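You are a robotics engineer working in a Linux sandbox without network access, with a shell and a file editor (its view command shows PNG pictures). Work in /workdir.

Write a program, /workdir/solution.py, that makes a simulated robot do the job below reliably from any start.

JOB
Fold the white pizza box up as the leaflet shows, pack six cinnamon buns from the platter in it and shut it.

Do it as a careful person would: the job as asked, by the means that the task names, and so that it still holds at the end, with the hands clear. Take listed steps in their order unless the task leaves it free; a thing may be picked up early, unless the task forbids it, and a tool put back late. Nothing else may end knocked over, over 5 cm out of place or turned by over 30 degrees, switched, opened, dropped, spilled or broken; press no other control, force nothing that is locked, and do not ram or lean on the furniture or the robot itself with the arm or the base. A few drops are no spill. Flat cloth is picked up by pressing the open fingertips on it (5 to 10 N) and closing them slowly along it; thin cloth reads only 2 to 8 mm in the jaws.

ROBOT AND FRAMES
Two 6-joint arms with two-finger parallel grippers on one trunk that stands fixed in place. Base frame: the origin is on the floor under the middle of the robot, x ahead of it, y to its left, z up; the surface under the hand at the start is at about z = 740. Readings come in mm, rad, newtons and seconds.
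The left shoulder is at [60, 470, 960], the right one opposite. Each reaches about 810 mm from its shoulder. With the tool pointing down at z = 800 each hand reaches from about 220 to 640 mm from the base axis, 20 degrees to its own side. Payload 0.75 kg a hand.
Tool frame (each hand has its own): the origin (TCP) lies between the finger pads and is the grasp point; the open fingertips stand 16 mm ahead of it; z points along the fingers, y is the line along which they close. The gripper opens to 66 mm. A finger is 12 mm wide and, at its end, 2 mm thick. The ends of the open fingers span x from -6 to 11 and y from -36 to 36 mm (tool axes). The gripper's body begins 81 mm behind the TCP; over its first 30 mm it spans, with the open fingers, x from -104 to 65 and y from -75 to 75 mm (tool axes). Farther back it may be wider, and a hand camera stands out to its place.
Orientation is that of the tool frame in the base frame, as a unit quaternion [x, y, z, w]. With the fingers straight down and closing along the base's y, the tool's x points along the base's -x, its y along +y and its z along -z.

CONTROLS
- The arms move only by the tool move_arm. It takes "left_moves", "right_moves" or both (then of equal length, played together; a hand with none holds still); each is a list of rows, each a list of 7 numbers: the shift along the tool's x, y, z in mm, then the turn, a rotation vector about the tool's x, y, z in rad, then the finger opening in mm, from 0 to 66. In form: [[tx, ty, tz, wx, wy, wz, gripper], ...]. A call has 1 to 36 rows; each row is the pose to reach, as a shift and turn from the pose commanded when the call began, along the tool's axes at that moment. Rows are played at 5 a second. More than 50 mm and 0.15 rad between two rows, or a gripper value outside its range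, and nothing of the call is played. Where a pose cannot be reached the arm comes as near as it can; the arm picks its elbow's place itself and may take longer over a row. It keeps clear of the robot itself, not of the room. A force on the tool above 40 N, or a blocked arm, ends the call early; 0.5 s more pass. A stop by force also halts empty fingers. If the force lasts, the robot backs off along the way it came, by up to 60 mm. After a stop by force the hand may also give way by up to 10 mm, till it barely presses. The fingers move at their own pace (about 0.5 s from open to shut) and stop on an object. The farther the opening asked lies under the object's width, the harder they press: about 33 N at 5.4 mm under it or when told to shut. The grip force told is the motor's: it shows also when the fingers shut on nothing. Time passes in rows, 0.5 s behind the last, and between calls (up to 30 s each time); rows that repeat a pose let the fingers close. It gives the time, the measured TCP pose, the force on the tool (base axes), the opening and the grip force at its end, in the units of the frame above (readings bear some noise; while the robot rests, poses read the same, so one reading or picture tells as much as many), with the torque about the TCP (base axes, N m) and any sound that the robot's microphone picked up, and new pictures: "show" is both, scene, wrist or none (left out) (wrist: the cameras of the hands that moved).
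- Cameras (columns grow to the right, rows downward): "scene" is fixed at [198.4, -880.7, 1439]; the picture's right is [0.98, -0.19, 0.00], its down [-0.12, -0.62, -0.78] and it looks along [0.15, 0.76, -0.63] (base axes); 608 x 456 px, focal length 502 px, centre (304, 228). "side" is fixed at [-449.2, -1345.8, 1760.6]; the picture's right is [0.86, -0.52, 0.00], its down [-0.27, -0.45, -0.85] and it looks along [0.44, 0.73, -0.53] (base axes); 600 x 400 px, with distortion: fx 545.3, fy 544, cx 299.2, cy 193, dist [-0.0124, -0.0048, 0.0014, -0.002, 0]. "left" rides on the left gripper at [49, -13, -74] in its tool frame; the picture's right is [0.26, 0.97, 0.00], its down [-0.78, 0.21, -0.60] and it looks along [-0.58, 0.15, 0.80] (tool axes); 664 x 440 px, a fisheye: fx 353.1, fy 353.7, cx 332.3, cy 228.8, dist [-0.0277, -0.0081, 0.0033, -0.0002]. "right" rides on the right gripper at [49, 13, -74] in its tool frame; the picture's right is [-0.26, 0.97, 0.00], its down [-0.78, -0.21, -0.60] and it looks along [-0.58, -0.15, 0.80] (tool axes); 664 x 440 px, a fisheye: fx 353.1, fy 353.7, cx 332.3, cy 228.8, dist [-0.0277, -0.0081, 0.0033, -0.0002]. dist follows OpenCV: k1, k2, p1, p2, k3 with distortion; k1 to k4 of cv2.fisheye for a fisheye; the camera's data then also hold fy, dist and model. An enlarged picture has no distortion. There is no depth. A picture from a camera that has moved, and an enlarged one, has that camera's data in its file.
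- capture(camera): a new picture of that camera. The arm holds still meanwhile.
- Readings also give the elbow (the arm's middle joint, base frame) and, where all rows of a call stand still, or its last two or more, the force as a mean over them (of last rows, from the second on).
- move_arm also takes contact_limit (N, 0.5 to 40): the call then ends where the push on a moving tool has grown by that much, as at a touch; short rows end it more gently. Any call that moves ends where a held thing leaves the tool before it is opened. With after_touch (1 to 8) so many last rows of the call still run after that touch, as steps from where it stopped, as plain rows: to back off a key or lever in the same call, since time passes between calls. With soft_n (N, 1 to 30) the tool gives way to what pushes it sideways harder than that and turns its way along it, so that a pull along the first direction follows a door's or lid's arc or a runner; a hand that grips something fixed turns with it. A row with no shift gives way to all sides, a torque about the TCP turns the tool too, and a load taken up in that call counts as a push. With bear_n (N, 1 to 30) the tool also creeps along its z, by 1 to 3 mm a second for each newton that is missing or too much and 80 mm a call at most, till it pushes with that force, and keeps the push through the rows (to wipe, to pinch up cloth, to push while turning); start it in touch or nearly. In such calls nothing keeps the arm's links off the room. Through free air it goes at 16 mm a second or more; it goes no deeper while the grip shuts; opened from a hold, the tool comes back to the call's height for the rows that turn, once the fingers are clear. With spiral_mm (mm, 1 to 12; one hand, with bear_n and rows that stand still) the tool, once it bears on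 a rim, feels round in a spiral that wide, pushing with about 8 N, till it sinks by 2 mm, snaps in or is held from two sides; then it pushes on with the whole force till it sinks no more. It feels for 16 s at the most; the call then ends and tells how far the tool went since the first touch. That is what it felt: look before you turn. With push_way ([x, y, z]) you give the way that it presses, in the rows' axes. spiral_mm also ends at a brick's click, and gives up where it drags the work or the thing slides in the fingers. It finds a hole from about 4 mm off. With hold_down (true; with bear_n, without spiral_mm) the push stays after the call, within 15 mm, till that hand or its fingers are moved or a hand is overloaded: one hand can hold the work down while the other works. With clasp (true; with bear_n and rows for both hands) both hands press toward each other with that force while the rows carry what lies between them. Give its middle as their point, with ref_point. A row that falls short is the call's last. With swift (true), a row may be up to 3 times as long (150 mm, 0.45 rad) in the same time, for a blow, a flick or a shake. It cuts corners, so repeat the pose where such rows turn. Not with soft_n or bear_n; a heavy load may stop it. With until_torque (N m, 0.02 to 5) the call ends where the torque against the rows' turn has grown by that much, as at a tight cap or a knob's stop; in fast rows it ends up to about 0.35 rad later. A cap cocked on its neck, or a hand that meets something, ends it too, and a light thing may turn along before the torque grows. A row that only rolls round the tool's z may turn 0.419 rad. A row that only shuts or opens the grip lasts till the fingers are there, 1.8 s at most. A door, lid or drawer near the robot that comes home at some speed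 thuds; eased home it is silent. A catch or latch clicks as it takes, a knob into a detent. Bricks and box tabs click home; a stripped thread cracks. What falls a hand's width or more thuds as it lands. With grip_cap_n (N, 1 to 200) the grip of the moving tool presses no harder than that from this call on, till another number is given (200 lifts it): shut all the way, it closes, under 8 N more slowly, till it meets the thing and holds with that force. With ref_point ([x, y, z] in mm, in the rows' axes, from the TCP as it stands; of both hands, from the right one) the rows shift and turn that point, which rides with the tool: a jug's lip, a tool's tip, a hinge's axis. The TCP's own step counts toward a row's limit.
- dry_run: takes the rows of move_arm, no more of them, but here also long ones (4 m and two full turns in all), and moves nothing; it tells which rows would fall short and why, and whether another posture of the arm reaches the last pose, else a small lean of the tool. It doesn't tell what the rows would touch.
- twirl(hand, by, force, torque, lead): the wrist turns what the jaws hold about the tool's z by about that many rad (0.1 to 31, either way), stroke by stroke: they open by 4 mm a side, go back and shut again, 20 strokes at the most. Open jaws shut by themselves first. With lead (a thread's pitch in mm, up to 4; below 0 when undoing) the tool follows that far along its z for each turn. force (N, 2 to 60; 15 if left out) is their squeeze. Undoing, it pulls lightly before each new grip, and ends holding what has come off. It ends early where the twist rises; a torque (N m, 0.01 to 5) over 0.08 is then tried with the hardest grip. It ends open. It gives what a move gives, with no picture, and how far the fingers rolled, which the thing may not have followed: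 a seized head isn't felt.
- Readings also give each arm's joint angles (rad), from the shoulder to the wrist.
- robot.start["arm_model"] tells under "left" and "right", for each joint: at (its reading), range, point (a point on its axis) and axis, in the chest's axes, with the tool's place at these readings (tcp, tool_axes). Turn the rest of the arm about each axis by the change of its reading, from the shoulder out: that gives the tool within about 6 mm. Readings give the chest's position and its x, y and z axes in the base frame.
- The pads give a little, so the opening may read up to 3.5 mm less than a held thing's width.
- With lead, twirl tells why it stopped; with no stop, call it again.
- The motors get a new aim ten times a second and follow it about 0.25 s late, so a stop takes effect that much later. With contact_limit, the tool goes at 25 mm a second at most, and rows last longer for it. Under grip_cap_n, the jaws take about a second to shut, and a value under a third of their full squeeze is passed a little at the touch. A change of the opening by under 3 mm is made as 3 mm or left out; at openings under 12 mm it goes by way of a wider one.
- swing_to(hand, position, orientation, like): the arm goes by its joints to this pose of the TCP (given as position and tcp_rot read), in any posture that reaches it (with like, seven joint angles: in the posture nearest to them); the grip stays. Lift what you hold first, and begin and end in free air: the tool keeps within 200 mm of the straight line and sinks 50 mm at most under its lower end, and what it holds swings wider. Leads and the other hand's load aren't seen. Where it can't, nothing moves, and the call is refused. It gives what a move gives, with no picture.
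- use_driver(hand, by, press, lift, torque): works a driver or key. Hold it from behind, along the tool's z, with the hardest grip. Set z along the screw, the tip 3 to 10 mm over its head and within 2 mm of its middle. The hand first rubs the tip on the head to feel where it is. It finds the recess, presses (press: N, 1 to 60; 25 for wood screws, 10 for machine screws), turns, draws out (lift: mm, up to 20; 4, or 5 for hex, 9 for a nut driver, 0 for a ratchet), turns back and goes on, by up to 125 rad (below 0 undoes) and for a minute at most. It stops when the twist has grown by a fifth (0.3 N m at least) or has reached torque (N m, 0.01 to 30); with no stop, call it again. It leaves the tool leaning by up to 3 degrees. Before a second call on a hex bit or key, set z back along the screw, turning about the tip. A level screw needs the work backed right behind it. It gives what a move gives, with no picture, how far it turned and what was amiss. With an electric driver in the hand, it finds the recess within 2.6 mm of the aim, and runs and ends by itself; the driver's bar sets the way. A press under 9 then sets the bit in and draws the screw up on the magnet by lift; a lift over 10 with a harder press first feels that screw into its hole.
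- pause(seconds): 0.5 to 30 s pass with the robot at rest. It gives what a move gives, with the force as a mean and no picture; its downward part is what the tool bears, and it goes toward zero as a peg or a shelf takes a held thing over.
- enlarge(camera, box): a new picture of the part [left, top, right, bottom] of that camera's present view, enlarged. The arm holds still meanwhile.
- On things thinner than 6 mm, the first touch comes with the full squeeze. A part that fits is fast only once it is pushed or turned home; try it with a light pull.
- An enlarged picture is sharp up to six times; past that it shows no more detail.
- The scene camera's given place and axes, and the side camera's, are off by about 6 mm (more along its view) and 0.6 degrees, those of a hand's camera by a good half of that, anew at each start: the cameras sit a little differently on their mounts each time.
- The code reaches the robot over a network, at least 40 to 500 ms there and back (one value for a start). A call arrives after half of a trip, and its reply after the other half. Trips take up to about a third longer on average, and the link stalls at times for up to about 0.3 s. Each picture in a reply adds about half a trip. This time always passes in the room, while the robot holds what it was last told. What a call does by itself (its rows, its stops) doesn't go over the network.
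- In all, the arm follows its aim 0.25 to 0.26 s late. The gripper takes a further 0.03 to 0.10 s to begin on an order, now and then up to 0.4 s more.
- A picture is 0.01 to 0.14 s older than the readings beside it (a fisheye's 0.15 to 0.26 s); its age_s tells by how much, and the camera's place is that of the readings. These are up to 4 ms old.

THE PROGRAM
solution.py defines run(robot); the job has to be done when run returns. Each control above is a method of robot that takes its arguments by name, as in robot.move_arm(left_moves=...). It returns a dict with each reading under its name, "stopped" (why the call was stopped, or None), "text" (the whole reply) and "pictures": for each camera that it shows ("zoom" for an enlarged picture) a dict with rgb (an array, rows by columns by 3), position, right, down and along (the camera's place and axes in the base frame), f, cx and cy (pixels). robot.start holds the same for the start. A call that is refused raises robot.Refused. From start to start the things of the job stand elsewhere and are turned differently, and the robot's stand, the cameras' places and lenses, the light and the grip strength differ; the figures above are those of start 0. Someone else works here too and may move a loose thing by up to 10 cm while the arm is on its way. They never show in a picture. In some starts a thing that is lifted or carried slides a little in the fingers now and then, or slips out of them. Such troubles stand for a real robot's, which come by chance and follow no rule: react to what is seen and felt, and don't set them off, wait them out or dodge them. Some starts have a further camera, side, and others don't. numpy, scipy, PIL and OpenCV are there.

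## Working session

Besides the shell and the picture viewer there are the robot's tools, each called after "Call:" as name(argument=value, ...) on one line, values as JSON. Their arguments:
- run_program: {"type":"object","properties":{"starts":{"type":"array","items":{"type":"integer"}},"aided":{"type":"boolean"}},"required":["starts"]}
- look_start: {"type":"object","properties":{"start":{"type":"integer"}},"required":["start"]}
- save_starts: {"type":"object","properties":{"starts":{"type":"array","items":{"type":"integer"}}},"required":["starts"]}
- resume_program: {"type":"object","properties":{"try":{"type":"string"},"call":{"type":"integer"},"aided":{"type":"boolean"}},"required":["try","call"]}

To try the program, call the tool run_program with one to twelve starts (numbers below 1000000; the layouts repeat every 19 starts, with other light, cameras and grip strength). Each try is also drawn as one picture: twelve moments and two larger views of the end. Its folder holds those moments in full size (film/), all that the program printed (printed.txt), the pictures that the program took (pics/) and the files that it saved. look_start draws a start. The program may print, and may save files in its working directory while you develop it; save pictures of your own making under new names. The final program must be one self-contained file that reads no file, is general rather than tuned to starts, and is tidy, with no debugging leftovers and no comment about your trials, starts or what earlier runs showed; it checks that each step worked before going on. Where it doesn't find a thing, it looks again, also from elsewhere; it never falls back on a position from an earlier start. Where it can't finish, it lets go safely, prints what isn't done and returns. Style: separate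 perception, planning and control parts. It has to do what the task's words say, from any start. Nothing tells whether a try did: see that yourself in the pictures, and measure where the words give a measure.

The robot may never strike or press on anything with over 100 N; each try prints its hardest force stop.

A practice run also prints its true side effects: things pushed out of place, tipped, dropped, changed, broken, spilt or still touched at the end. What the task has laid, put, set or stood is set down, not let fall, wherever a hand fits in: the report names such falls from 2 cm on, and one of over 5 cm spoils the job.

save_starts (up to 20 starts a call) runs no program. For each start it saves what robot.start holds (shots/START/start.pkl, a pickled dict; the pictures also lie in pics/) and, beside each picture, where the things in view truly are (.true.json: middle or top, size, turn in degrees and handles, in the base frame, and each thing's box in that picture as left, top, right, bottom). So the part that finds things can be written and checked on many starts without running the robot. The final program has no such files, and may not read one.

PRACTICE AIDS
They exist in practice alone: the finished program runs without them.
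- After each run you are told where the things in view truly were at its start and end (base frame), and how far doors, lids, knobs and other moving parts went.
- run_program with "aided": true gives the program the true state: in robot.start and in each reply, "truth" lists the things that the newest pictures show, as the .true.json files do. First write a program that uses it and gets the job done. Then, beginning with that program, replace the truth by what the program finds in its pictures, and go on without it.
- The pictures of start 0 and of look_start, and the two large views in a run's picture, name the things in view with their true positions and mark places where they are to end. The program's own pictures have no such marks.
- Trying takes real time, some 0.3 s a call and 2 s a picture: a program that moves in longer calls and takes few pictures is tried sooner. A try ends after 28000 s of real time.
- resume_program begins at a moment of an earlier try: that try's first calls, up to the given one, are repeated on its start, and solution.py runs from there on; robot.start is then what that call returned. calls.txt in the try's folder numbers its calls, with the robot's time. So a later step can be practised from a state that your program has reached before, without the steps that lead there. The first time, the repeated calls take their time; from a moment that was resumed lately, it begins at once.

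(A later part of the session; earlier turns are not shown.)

```bash
cd /workdir; ls src dev; wc src/*
```

```text
dev:
G
L
M
S
__pycache__
arm0.py
build.py
cal0.pkl
cal0.py
cal1.py
cal2.py
ck
ed.py
exp.py
final.py
fing.py
h.py
kin0.py
lib0.py
mont.py
obs.pkl
outline.py
rect.py
rect_raw.png
sag0.py
sag1.py
sag2.py
sag3.py
sag4.py
sol_exp1.py
t_bun.py
t_cal.py
t_edge.py
t_find.py
t_look.py
t_obs.py
t_pack.py
t_plan.py
tip0.py
tip1.py
top.py
v.py
vb.py
vis0.py
x.py
x_roll.py
y.py

src:
a_geometry.py
b_perception.py
c_planning.py
d_control.py
e_job.py
   316   1747  14103 src/a_geometry.py
   425   2878  22951 src/b_perception.py
   402   2672  20860 src/c_planning.py
   556   2753  25197 src/d_control.py
   396   1681  17992 src/e_job.py
  2095  11731 101103 total
```

```bash
cd /workdir; cat src/a_geometry.py src/b_perception.py
```

```text
"""Fold a pizza box, pack six buns in it and shut it.

The file has four parts: geometry and models, perception, control, and the plan of the job.
Lengths are in mm, forces in N and angles in degrees, except for the arms' joints (rad).
"""
import contextlib
import itertools
import re

import cv2
import numpy as np
from scipy.ndimage import gaussian_filter, map_coordinates
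from scipy.optimize import least_squares
from scipy.spatial.transform import Rotation


class Failed(Exception):
    """A step could not be done."""


# ======================================================================================
# Geometry and models
# ======================================================================================

TABLE = 740.0
DOWN = np.diag([-1.0, 1.0, -1.0])       # fingers down, closing along y
TIP_X, TIP_Z = 3.8, 16.0                # middle of the fingertips in the tool frame
OPEN = 66.0
PLATTER, PLATTER_TOP = np.array([260.0, 170.0]), TABLE + 10
BUNS, BUN_RADIUS, BUN_HEIGHT = 6, 25.0, 24.0


def sin(degrees):
    return np.sin(np.radians(degrees))


def cos(degrees):
    return np.cos(np.radians(degrees))


def unit(vector):
    vector = np.asarray(vector, float)
    return vector / (np.linalg.norm(vector, axis=-1, keepdims=True) + 1e-12)


def rot_x(degrees):
    c, s = cos(degrees), sin(degrees)
    return np.array([[1, 0, 0], [0, c, -s], [0, s, c]])


def rot_y(degrees):
    c, s = cos(degrees), sin(degrees)
    return np.array([[c, 0, s], [0, 1, 0], [-s, 0, c]])


def rot_z(degrees):
    c, s = cos(degrees), sin(degrees)
    return np.array([[c, -s, 0], [s, c, 0], [0, 0, 1]])


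def pose(position, rotation=np.eye(3)):
    frame = np.eye(4)
    frame[:3, :3], frame[:3, 3] = rotation, position
    return frame


def on_table(x, y, yaw):
    return pose([x, y, TABLE], rot_z(yaw))


def carry(frame, points):
    return np.asarray(points, float) @ frame[:3, :3].T + frame[:3, 3]


def from_twist(twist):
    return pose(twist[:3], Rotation.from_rotvec(twist[3:]).as_matrix())


def twist_between(start, end):
    """Shift and rotation vector that lead from one pose to another, in the first one's axes."""
    step = np.linalg.inv(start) @ end
    return np.r_[step[:3, 3], Rotation.from_matrix(step[:3, :3]).as_rotvec()]


def poses_between(start, end, step, turn):
    twist = twist_between(start, end)
    count = max(1, int(np.ceil(max(np.linalg.norm(twist[:3]) / step, np.linalg.norm(twist[3:]) / turn))))
    return [start @ from_twist(twist * k / count) for k in range(1, count + 1)]


def tool_pose(frame, point, rotation, finger=0.0):
    """Tool pose that puts the fingertip at tool y = `finger` on a point of a frame."""
    return frame @ pose(np.asarray(point, float) - rotation @ [TIP_X, finger, TIP_Z], rotation)


class Kinematics:
    """One arm's six joints: waist, shoulder, elbow, forearm roll, wrist pitch and wrist roll."""

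    UPPER, FORE, HAND = np.array([59.55, 0, 300.0]), 300.0, 199.8
    REACH, LEAST_PITCH = 590.0, 0.3
    LOW = np.array([-3.0, -1.8, 0.45, -3.0, 0.0, -3.0])
    HIGH = np.array([3.0, 1.2, 3.05, 3.0, 2.15, 3.0])

    def __init__(self, side):
        self.shoulder = np.array([60.0, 470.0 if side == "left" else -470.0, 960.0])

    def chain(self, joints):
        """The tool's pose, the joints' axes and a point on each."""
        links = ([0, 0, 0], [0, 0, 0], self.UPPER, [0, 0, self.FORE], [0, 0, 0], [0, 0, 0])
        rotation, point, axes, points = np.eye(3), self.shoulder, [], []
        for angle, link, axis in zip(np.degrees(joints), links, (2, 1, 1, 2, 1, 2)):
            point = point + rotation @ link
            rotation = rotation @ (rot_z if axis == 2 else rot_y)(angle)
            axes.append(rotation[:, axis])
            points.append(point)
        return pose(point + self.HAND * rotation[:, 2], rotation), np.array(axes), np.array(points)

    def forward(self, joints):
        return self.chain(joints)[0]

    def inverse(self, tool):
        """Joint angles for a tool pose; beyond its reach the arm is taken as stretched."""
        wrist = tool[:3, 3] - self.HAND * tool[:3, 2] - self.shoulder
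        upper, crank = np.linalg.norm(self.UPPER), np.arctan2(self.UPPER[0], self.UPPER[2])
        bend = np.arccos(np.clip((wrist @ wrist - upper ** 2 - self.FORE ** 2) / (2 * upper * self.FORE), -1, 1))
        waist = np.arctan2(wrist[1], wrist[0])
        shoulder = (np.arctan2(np.hypot(*wrist[:2]), wrist[2]) - crank
                    - np.arctan2(self.FORE * np.sin(bend), upper + self.FORE * np.cos(bend)))
        rest = (rot_z(np.degrees(waist)) @ rot_y(np.degrees(shoulder + bend + crank))).T @ tool[:3, :3]
        return np.array([waist, shoulder, bend + crank, np.arctan2(rest[1, 2], rest[0, 2]),
                         np.arccos(np.clip(rest[2, 2], -1, 1)), np.arctan2(rest[2, 1], -rest[2, 0])])

    def reaches(self, tool):
        joints = self.inverse(tool)
        return bool(np.all(joints > self.LOW) and np.all(joints < self.HIGH))

    def ease(self, tool):
        """How far (mm) a pose is from the stretched arm, and from the straight wrist at which the joints whirl."""
        wrist = tool[:3, 3] - self.HAND * tool[:3, 2] - self.shoulder
        return min(self.REACH - np.linalg.norm(wrist), (self.inverse(tool)[4] - self.LEAST_PITCH) * self.HAND)

    def gravity(self, joints):
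        """Torque of the arm's own weight on each joint (N m)."""
        tool, axes, points = self.chain(joints)
        masses = ((0.8, (points[1] + points[2]) / 2, 2), (0.7, (points[2] + points[4]) / 2, 3),
                  (0.9, 0.65 * points[4] + 0.35 * tool[:3, 3], 5))
        torque = np.zeros(6)
        for mass, middle, borne_by in masses:
            arms = (middle - points[:borne_by]) / 1000
            torque[:borne_by] -= 9.81 * mass * (arms[:, 1] * axes[:borne_by, 0] - arms[:, 0] * axes[:borne_by, 1])
        return torque


# The blank lies in the box frame: origin under the middle of the base, u across, v toward the
# front wall. "Right" is the side with u < 0.
CARD = 2.8
HALF_WIDTH, HALF_DEPTH, WALL = 101.5, 86.5, 53.5
LID_HINGE, LID_HALF_WIDTH, LID_DEPTH = -140.5, 97.5, 162.0


class Panel:
    """A convex piece of the blank. Its hinge passes through `hinge`, square to `outward`."""

    SPACING = 6.0

    def __init__(self, name, parent, hinge, outward, corners, creases, holes=()):
        self.name, self.parent = name, parent
        self.hinge, self.outward = np.array([*hinge, CARD / 2]), np.array([*outward, 0.0])
        corners = np.array(corners, float)
        sides = self.sides_of(corners)
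        self.corners = np.array([[*c, z] for c in corners for z in (0, CARD)])
        self.planes = np.array([[0, 0, 1, -CARD], [0, 0, -1, 0]] + [[*n, 0, -n @ a] for a, _, n in sides])
        self.white = np.array([True, True] + [k in creases for k in range(len(sides))])
        edges = [(*side, z, False) for side in sides for z in (0, CARD)]
        edges += [(a, b, -n, CARD, True) for hole in holes for a, b, n in self.sides_of(np.array(hole, float))]
        points, tangents, normals, in_hole = [], [], [], []
        for a, b, normal, z, hole in edges:
            count = int(np.linalg.norm(b - a) / self.SPACING)
            for share in (np.arange(count) + 1) / (count + 1):
                points.append([*(a + share * (b - a)), z])
                tangents.append([*unit(b - a), 0])
                normals.append([*normal, 0])
                in_hole.append(hole)
        self.points, self.tangents, self.normals, self.in_hole = map(np.array, (points, tangents, normals, in_hole))

    @staticmethod
    def sides_of(corners):
        sides = []
        for a, b in zip(corners, np.roll(corners, -1, 0)):
            normal = unit([b[1] - a[1], a[0] - b[0]])
            sides.append((a, b, normal * np.sign(normal @ (a - corners.mean(0)))))
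        return sides

    def bent(self, angle):
        axes = np.stack([self.outward, np.cross([0, 0, 1], self.outward), [0, 0, 1]], 1)
        rotation = axes @ rot_y(-angle) @ axes.T
        return pose(self.hinge - rotation @ self.hinge, rotation)


def blank_panels():
    def strip(name, parent, near, far, near_half, far_half, creases):
        corners = [(-near_half, near), (near_half, near), (far_half, far), (-far_half, far)]
        return Panel(name, parent, (0, near), (0, np.sign(far - near)), corners, creases)

    slots = [[(s * 37.7, 78), (s * 74.7, 78), (s * 74.7, 82.8), (s * 37.7, 82.8)] for s in (-1, 1)]
    base = [(s * HALF_WIDTH, t * HALF_DEPTH) for s, t in ((-1, -1), (1, -1), (1, 1), (-1, 1))]
    panels = [Panel("base", None, (0, 0), (1, 0), base, range(4), slots),
              strip("front wall", "base", HALF_DEPTH, 140, 102.8, 102.8, (0, 2)),
              strip("wall top", "front wall", 140, 147, 99, 99, (0, 2)),
              strip("inner wall", "wall top", 147, 197.5, 98.8, 96.0, (0,)),
              strip("back wall", "base", -HALF_DEPTH, LID_HINGE, 101.6, 101.6, (0, 2)),
              strip("lid", "back wall", LID_HINGE, LID_HINGE - LID_DEPTH, LID_HALF_WIDTH, LID_HALF_WIDTH, range(4)),
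              strip("lid flap", "lid", LID_HINGE - LID_DEPTH, -347.5, 93.3, 81, (0,))]
    side = [(HALF_WIDTH, -83.6), (HALF_WIDTH, 83.6), (155.0, 83.6), (155.0, -83.6)]
    ear = [(105.4, 83.6), (153.1, 83.6), (153.1, 123.0), (143.1, 143.2), (105.4, 143.2)]
    wing = [(LID_HALF_WIDTH, -146), (LID_HALF_WIDTH, -296.5), (142.7, -278.2), (142.7, -194.8), (133.1, -176.8),
            (124.1, -163.3), (115.0, -153.4), (106.7, -147.6)]
    tab = [(38.3, 197.5), (74.8, 197.5), (71.5, 200.6), (41.2, 200.6)]
    for hand, s in (("right", -1), ("left", 1)):
        panels += [Panel(f"{hand} side", "base", (s * HALF_WIDTH, 0), (s, 0), np.multiply(side, (s, 1)), (0, 1, 3)),
                   Panel(f"{hand} lid wing", "lid", (s * LID_HALF_WIDTH, 0), (s, 0), np.multiply(wing, (s, 1)), (0,)),
                   Panel(f"{hand} tab", "inner wall", (0, 197.5), (0, 1), np.multiply(tab, (s, 1)), (0,))]
        panels += [Panel(f"{hand} {end} ear", f"{hand} side", (0, t * 83.6), (0, t), np.multiply(ear, (s, t)), (0,))
                   for end, t in (("front", 1), ("back", -1))]
    return {panel.name: panel for panel in panels}


PANELS = blank_panels()
HINGES = [name for name in PANELS if name != "base" and not name.endswith("tab")]
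LOCKED = {"front wall": 89.5, "wall top": 86.0, "inner wall": 93.5, "left side": 89.0, "right side": 89.0,
          "left front ear": 89.5, "right front ear": 89.5}


def hanging_on(names):
    """The named panels and all that hang on them."""
    found = []
    for name, panel in PANELS.items():
        if name in names or panel.parent in found:
            found.append(name)
    return found


class Box:
    """Where the box stands and how far each of its creases is bent."""

    def __init__(self, x, y, yaw, angles=None):
        self.x, self.y, self.yaw = x, y, yaw
        self.angles = dict(angles or dict.fromkeys(HINGES, 0.0))

    @property
    def frame(self):
        return on_table(self.x, self.y, self.yaw)

    def moved(self, x, y, yaw):
        return Box(x, y, yaw, self.angles)

    def bent(self, angles):
        return Box(self.x, self.y, self.yaw, {**self.angles, **angles})

    def is_loose(self, hinge):
        """Whether a crease may have moved by itself: not while it is flat, nor once the front wall has locked it."""
        if self.angles["wall top"] > 75 and hinge in LOCKED:
            return False
        return bool(self.angles[hinge]) or hinge.endswith("ear") and self.angles[PANELS[hinge].parent] > 60

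    def panel_frames(self):
        frames = {None: self.frame}
        for name, panel in PANELS.items():
            frames[name] = frames[panel.parent] @ panel.bent(self.angles.get(name, 0.0))
        return frames

    def corners(self, names=PANELS):
        frames = self.panel_frames()
        return np.concatenate([carry(frames[name], PANELS[name].corners) for name in names])

    def first_hits(self, origin, rays):
        """For each ray: the distance to the card, and whether it meets a white face there."""
        frames = self.panel_frames()
        nearest, white = np.full(len(rays), np.inf), np.zeros(len(rays), bool)
        for name, panel in PANELS.items():
            planes = panel.planes @ np.linalg.inv(frames[name])
            slope = rays @ planes[:, :3].T
            crossing = -(planes @ [*origin, 1]) / np.where(abs(slope) < 1e-9, 1e-9, slope)
            entries = np.where(slope < 0, crossing, -np.inf)
            entry, leaving = entries.max(1), np.where(slope >= 0, crossing, np.inf).min(1)
            hit = (entry < leaving) & (entry > 0) & (entry < nearest)
            nearest[hit], white[hit] = entry[hit], panel.white[entries.argmax(1)[hit]]
        return nearest, white

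    def is_near(self, points, margin):
        """Which of the points lie, seen from above, no farther than this outside the card's outline."""
        outline = cv2.convexHull(np.float32(self.corners()[:, :2]))
        return np.array([cv2.pointPolygonTest(outline, (float(x), float(y)), True) > -margin for x, y, _ in points], bool)

    def footprint(self, grid, margin=0.0):
        """Mask of the cells of a table grid that lie under the card."""
        mask = np.zeros(grid.shape, np.uint8)
        for name in PANELS:
            cells = np.round(grid.cells(self.corners([name])) * 16).astype(np.int32)
            cv2.fillConvexPoly(mask, cv2.convexHull(cells), 1, shift=4)
        return cv2.distanceTransform(1 - mask, cv2.DIST_L2, 3) * grid.step <= margin


class Grid:
    """Square cells over a part of the table; columns run along x and rows along y."""

    def __init__(self, x_range, y_range, step):
        self.origin, self.step = np.array([x_range[0], y_range[0]], float), step
        self.xy = np.stack(np.meshgrid(np.arange(*x_range, step), np.arange(*y_range, step)), -1)
        self.shape = self.xy.shape[:2]

    def cells(self, points):
        return (np.asarray(points)[..., :2] - self.origin) / self.step

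    def points(self, height):
        return np.dstack([self.xy, np.full(self.shape, height)])


# ======================================================================================
# Perception
# ======================================================================================

WORK_AREA = Grid((120, 820), (-760, 380), 3.0)


def given_place(picture):
    u, _, v = np.linalg.svd(np.stack([picture["right"], picture["down"], picture["along"]], 1))
    return pose(picture["position"], u @ v)


class Picture:
    """A picture with its lens and with the place of its camera in the base frame."""

    def __init__(self, data, place=None, fingers=()):
        self.place = given_place(data) if place is None else place
        self.fisheye = data.get("model") == "fisheye"
        self.lens = np.array([data["f"], data.get("fy", data["f"])])
        self.centre = np.array([data["cx"], data["cy"]]) - 0.5
        self.distortion = np.asarray(data.get("dist", np.zeros(5)), float)
        self.rgb = gaussian_filter(np.asarray(data["rgb"], np.float32), (0.7, 0.7, 0))
< truncated lines 341-463 >
...p.eye(len(spread))
    for reach in reaches:
        current, picture.place = state(change)
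        edges = Edges(picture, current)
        offsets, found = edges.measure(reach)

        def shifts(trial):
            moved, camera = state(trial)
            return np.sum((picture.pixels(edges.points_of(moved), camera) - edges.pixels) * edges.normals, 1)

        slopes = np.stack([shifts(change + 0.01 * axis) / 0.01 for axis in np.eye(len(change))], 1)
        step, scale = np.zeros(len(change)), max(0.4, reach / 4)
        for _ in range(5):
            weights = found / (scale ** 2 + (slopes @ step - offsets) ** 2) / 4
            information = slopes.T @ (slopes * weights[:, None]) + np.eye(len(change))
            step = np.linalg.solve(information, slopes.T @ (weights * offsets) - change)
        change = change + step
    fitted, picture.place = state(change)
    return fitted, picture.place, np.linalg.inv(information) * np.outer(spread, spread)


def search_place(picture, box, names, shift, turn, count=8):
    """The place near the given one at which the named panels best match the picture."""
    edges = Edges(picture, box, names)
    local = carry(np.linalg.inv(box.frame), edges.points)
    shifts = np.array(list(itertools.product(*[np.linspace(-shift, shift, 2 * count + 1)] * 2, [0])))
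    width = max(2.0, 0.7 * shift / count * picture.lens[0] / np.linalg.norm(box.frame[:3, 3] - picture.place[:3, 3]))
    best, best_score = box, -1
    for yaw in box.yaw + np.linspace(-turn, turn, 2 * count + 1):
        points = carry(on_table(box.x, box.y, yaw), local) + shifts[:, None]
        scores = edges.contrast(picture.pixels(points), width).sum(1)
        if scores.max() > best_score:
            best_score, (x, y, _) = scores.max(), shifts[scores.argmax()]
            best = box.moved(box.x + x, box.y + y, yaw)
    return best


def search_angle(picture, box, hinge):
    """The box with the angle of this hinge that best matches the picture. The inner wall bends with the wall top."""
    def bent(angle, share):
        return box.bent({hinge: (1 - share) * angle, **({"wall top": share * angle} if share else {})})

    def score(candidate, width):
        edges = Edges(picture, bent(*candidate), hanging_on([hinge]))
        return np.sum(np.maximum(edges.contrast(edges.pixels, width), edges.contrast(edges.pixels, 2)) - 0.4)

    shares = (0.1, 0.3, 0.5) if hinge == "inner wall" else (0,)
    rough = sorted(itertools.product(range(0, 113, 4), shares[::2]), key=lambda candidate: -score(candidate, 5))[:2]
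    fine = {(angle + step, share) for angle, _ in rough for step in range(-2, 3) for share in shares}
    best = max(fine, key=lambda candidate: score(candidate, 2))
    return bent(*best) if score(best, 2) > 3 else box


def fit_box(picture, box, worked):
    """Fit the box's place and angles from a rough start. Returns the box, its frame, and each panel's agreeing points."""
    place, camera_and_box = picture.place, [1.0] * 3 + [0.002] * 3 + [8, 8, 2]
    doubtful = [PANELS[name].parent for name in worked if name.endswith("front ear")] + list(worked)
    for attempt in range(2):
        for hinge in doubtful:
            box = search_angle(picture, box, hinge)
        loose = [name for name in HINGES if name in worked or box.is_loose(name)]
        box = fit_edges(picture, box, loose, camera_and_box + [4] * len(loose), (6, 5, 4, 3, 2))[0]
        edges = Edges(picture, box)
        agreement = edges.agreement()
        votes = {name: agreement[edges.owners == name] for name in PANELS}
        doubtful = [name for name in loose if name != "wall top"
                    and (name in worked or len(votes[name]) > 5 and votes[name].mean() < 0.35)]
        frame, picture.place = place @ np.linalg.inv(picture.place) @ box.frame, place
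        if not doubtful:
            break
    return box, frame, votes


def track_box(picture, box, worked=(), shift=20, turn=5):
    """The box as a picture shows it, given roughly where it is; None if the picture doesn't match.

    The hinges named in `worked` may have any angle and have to be in sight. Beside the box comes the
    frame in which the hand that took the picture will meet it.
    """
    starts = [box]
    for names in ([name for name in PANELS if name not in hanging_on(worked)], PANELS)[:1 + bool(worked)]:
        start = search_place(picture, box, names, shift, turn)
        if all(np.hypot(start.x - other.x, start.y - other.y) + 2 * abs(start.yaw - other.yaw) > 5 for other in starts):
            starts.append(start)
    box, frame, votes = max((fit_box(picture, start, worked) for start in starts),
                            key=lambda fit: np.sum(np.concatenate(list(fit[2].values())) - 0.5))
    agreement = np.concatenate(list(votes.values()))
    seen = all(sum(votes[name].sum() for name in hanging_on([hinge])) > 5 for hinge in worked)
    return (box, frame) if seen and agreement.sum() > 45 and agreement.mean() > 0.68 else None


def card_likeness(rgb):
    """From -1 for wood to 1 for white card, by the colours of a table that shows some of both."""
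    blueness = (rgb[..., 2] + 2) / (rgb[..., 0] + 2)
    lit = blueness[rgb.max(-1) > 0.5 * np.percentile(rgb.max(-1), 95)]
    wood, card = np.percentile(lit, [20, 88])
    return np.clip((2 * blueness - wood - card) / max(card - wood, 0.1) * 2, -1, 1)


def find_blank(picture, box):
    """Look all over the table for the outline of the box. Returns the best place and its score."""
    rgb, shown = picture.from_above(WORK_AREA, TABLE + CARD)
    likeness = np.float32(card_likeness(rgb) * shown)
    patch, best, best_score = Grid((-390, 391), (-390, 391), WORK_AREA.step), box, -1
    for yaw in range(-90, 91, 2):
        turned = box.moved(0, 0, yaw)
        inside = turned.footprint(patch)
        rim = turned.footprint(patch, 14) & ~inside
        template = np.float32(inside / inside.sum() - rim / rim.sum()) / 2
        scores = cv2.filter2D(likeness, -1, template, borderType=cv2.BORDER_CONSTANT)
        if scores.max() > best_score:
            best_score, best = scores.max(), box.moved(*WORK_AREA.xy.reshape(-1, 2)[scores.argmax()], yaw)
    return best, best_score


def sight_blank(picture, box):
    """Correct the place of a camera that may be some degrees off by the outline of the flat blank.

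    Returns the covariance of that place, or None if the picture doesn't match.
    """
    edges = Edges(picture, box)
    turns = np.radians(list(itertools.product(np.arange(-9, 9.1, 1.0), np.arange(-9, 9.1, 1.0), range(-8, 9, 2))))
    places = [picture.place @ from_twist(np.r_[0, 0, 0, turn]) for turn in turns]
    picture.place = max(places, key=lambda place: edges.contrast(picture.pixels(edges.points, place), 5).sum())
    covariance = fit_edges(picture, box, [], [15] * 3 + [0.05] * 3 + [1e-3] * 3, (10, 8, 6, 4, 3, 2, 2))[2]
    agreement = Edges(picture, box).agreement()
    return covariance[:6, :6] if agreement.sum() > 80 and agreement.mean() > 0.7 else None


def finger_edges(gap):
    """Points on the outlines of the fingertips as a hand camera sees them, with tangents and outward vectors."""
    rows = []
    for s in (-1, 1):
        y = s * (gap / 2 - 0.25)
        for start, along, steps, outward in (
                ([-1.25, y, TIP_Z], [1, 0, 0], np.linspace(1.5, 8.5, 8), [0, 0, 1]),
                ([-1.25, y, TIP_Z], [-0.35, s * 0.09, -1], np.linspace(2, 24, 10), [-1, 0, 0]),
                ([8.8, y + s * 1.2, TIP_Z], [0.19, s * 0.46, -1], np.linspace(3, 24, 10), [1, s, 0])):
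            rows += [(np.add(start, np.multiply(along, step)), unit(along), outward) for step in steps]
    return np.array(rows, float).transpose(1, 0, 2)


def finger_hulls(tool, gap):
    corners = np.array([(-1.3, 0, 16), (8.8, 1.2, 16), (-27, 7, -58), (23, 36, -58), (23, 7, -58), (-20, 45, -58)])
    return [carry(tool, (corners + [0, gap / 2, 0]) * [1, s, 1]) for s in (-1, 1)]


MOUNT_SPREAD = np.array([2.5, 2.5, 5, 0.005, 0.005, 0.005])


def sight_fingers(pictures, mount, gap):
    """Find the fingertips in a hand camera's pictures. Returns a function: mount -> errors in pixels."""
    points, tangents, outward = finger_edges(gap)
    picture = Picture({**pictures[0], "rgb": np.mean([data["rgb"] for data in pictures], 0)}, mount)
    darkness, change = -picture.rgb.mean(-1), np.zeros(6)
    for reach in (20, 12, 8, 5, 3, 3):
        picture.place = mount @ from_twist(change * MOUNT_SPREAD)
        pixels, normals = pixel_normals(picture, points, tangents, outward)
        offsets, fall = picture.steps(darkness, pixels, normals, reach)

        def errors(place):
            return (np.sum((picture.pixels(points, place) - pixels) * normals, 1) - offsets) * (fall > 3)

        change = least_squares(lambda c: np.r_[errors(mount @ from_twist(c * MOUNT_SPREAD)) / max(0.5, reach / 4), c],
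                               change, loss="soft_l1").x
    return errors


def calibrate(arms, sightings, fingers, box):
    """Find each arm's joint offsets and camera mount from its sightings of the blank and of its fingertips.

    A sighting is (arm, joint readings, camera in the box frame, covariance). Returns the box and the misfit.
    """
    joint_spread = np.radians([1.0, 0.5, 0.8, 2.5, 2.0, 2.5])
    noise = np.diag(np.r_[[0.4] * 3, [0.0012] * 3] ** 2)
    weights = [np.linalg.inv(np.linalg.cholesky(covariance + noise)) for *_, covariance in sightings]

    def unpack(x):
        parts = {arm: (part[:6] * joint_spread, arm.given_mount @ from_twist(part[6:] * MOUNT_SPREAD))
                 for arm, part in zip(arms, x[3:].reshape(-1, 12))}
        return parts, box.moved(box.x + 30 * x[0], box.y + 30 * x[1], box.yaw + 5 * x[2])

    def misfits(x):
        parts, placed = unpack(x)
        return np.array([weight @ twist_between(placed.frame @ camera,
                                                arm.kinematics.forward(joints + parts[arm][0]) @ parts[arm][1])
                         for (arm, joints, camera, _), weight in zip(sightings, weights)])

    def residuals(x):
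        parts = unpack(x)[0]
        return np.concatenate([x, misfits(x).ravel()] + [fingers[arm](parts[arm][1]) / 0.7 for arm in fingers])

    solution = least_squares(residuals, np.zeros(3 + 12 * len(arms)), loss="soft_l1", f_scale=2).x
    parts, placed = unpack(solution)
    for arm in arms:
        arm.set_calibration(*parts[arm])
    return placed, np.sqrt(np.mean(misfits(solution) ** 2, axis=1))


def standing_things(pictures, box):
    """Mask of the table's cells beside the flat blank on which something pale stands, such as the leaflet."""
    card, near = box.footprint(WORK_AREA), box.footprint(WORK_AREA, 6)
    around = box.footprint(WORK_AREA, 40) & ~near
    seen, wood = np.zeros((2, *WORK_AREA.shape))
    for picture in pictures:
        rgb, shown = picture.from_above(WORK_AREA, TABLE)
        if (shown & card).any() and (shown & around).any():
            blueness = (rgb[..., 2] + 2) / (rgb[..., 0] + 2)
            limit = 0.42 * np.median(blueness[shown & card]) + 0.58 * np.percentile(blueness[shown & around], 30)
            seen += shown
            wood += shown & (blueness < limit)
    pale = np.uint8((wood < 0.3 * seen) & ~near & (WORK_AREA.xy[..., 0] > 300))
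    mask = np.zeros_like(pale)
    for outline in cv2.findContours(cv2.morphologyEx(pale, cv2.MORPH_OPEN, np.ones((5, 5))), cv2.RETR_EXTERNAL,
                                    cv2.CHAIN_APPROX_SIMPLE)[0]:
        if cv2.contourArea(outline) * WORK_AREA.step ** 2 > 2500:
            cv2.fillPoly(mask, [outline], 1)
    return mask > 0


def platter_holds(platter, xy):
    return np.all(abs((xy - platter[:2, 3]) @ platter[:2, :2]) < PLATTER / 2, -1)


def find_platter(picture):
    """The frame of the platter, a brown rectangle that is darker than the table all round; None if not seen."""
    rgb, shown = picture.from_above(WORK_AREA, PLATTER_TOP)
    level = np.log(rgb[..., 1] + 5)
    brown = (rgb[..., 0] > 1.2 * rgb[..., 1]) & shown
    patch, best, best_score = Grid((-180, 181), (-180, 181), WORK_AREA.step), None, 0.3
    for yaw in range(-90, 90, 2):
        place = on_table(0, 0, yaw)
        local = carry(np.linalg.inv(place), patch.points(TABLE))
        score = 0
        for axis, sign in itertools.product((0, 1), (-1, 1)):
            shift = sign * 5 * place[:2, axis] / WORK_AREA.step
            outer, inner = (cv2.warpAffine(np.float32(np.dstack([level, brown, shown])),
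                                           np.c_[np.eye(2), -k * shift], level.shape[::-1]) for k in (1, -1))
            step = np.clip((outer[..., 0] - inner[..., 0]) / 0.25, 0, 1) * inner[..., 1] * outer[..., 2]
            edge = np.float32((abs(sign * local[..., axis] - PLATTER[axis] / 2) < 2)
                              & (abs(local[..., 1 - axis]) < PLATTER[1 - axis] / 2))
            score = score + cv2.filter2D(step, -1, edge / edge.sum() / 4, borderType=cv2.BORDER_CONSTANT)
        score = gaussian_filter(score, 1.0)
        if score.max() > best_score:
            best_score, best = score.max(), on_table(*WORK_AREA.xy.reshape(-1, 2)[score.argmax()], yaw)
    return best


def find_buns(picture, floor, centre, reach):
    """The middles (x, y) of the buns that lie at about this height near a point, the clearest first.

    A bun shows as an orange patch whose edges, those of its spiral too, run round one point.
    """
    grid = Grid((centre[0] - reach, centre[0] + reach), (centre[1] - reach, centre[1] + reach), 1.0)
    offsets = Grid((-30, 31), (-30, 31), 1.0).xy @ [1, 1j]
    radius, around = abs(offsets), (offsets / np.maximum(abs(offsets), 1)) ** 2

    def roundness(height, inner, outer):
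        rgb, shown = picture.from_above(grid, floor + height)
        slope_y, slope_x = np.gradient(np.log(rgb + 8), axis=(0, 1))
        slope = slope_x + 1j * slope_y
        edges = np.sum(slope ** 2, -1) / (np.sum(abs(slope) ** 2, -1) + 0.04 ** 2) * shown
        ring = (radius > inner) & (radius < outer)
        orange = np.float32(shown & (rgb[..., 0] > 1.25 * rgb[..., 1]) & (rgb[..., 1] > 1.1 * rgb[..., 2]))
        return (sum(cv2.filter2D(part(edges), -1, part(around) * ring / ring.sum()) for part in (np.real, np.imag)),
                cv2.blur(orange, (30, 30)))

    spiral, orange = roundness(BUN_HEIGHT - 1, 5, 20)
    outline = roundness(BUN_HEIGHT / 2, BUN_RADIUS - 3, BUN_RADIUS + 2)[0]
    score, found = gaussian_filter(spiral + outline, 1.5) * (orange > 0.5), []
    while score.max() > 0.6:
        found.append(grid.xy.reshape(-1, 2)[score.argmax()])
        score[np.linalg.norm(grid.xy - found[-1], axis=-1) < 1.6 * BUN_RADIUS] = 0
    return np.reshape(found, (-1, 2))


def merge_buns(known, seen):
    """The known buns, and those of the newly seen ones that lie elsewhere."""
    return np.vstack([known] + [bun for bun in seen if np.all(np.linalg.norm(known - bun, axis=1) > 1.4 * BUN_RADIUS)])
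```

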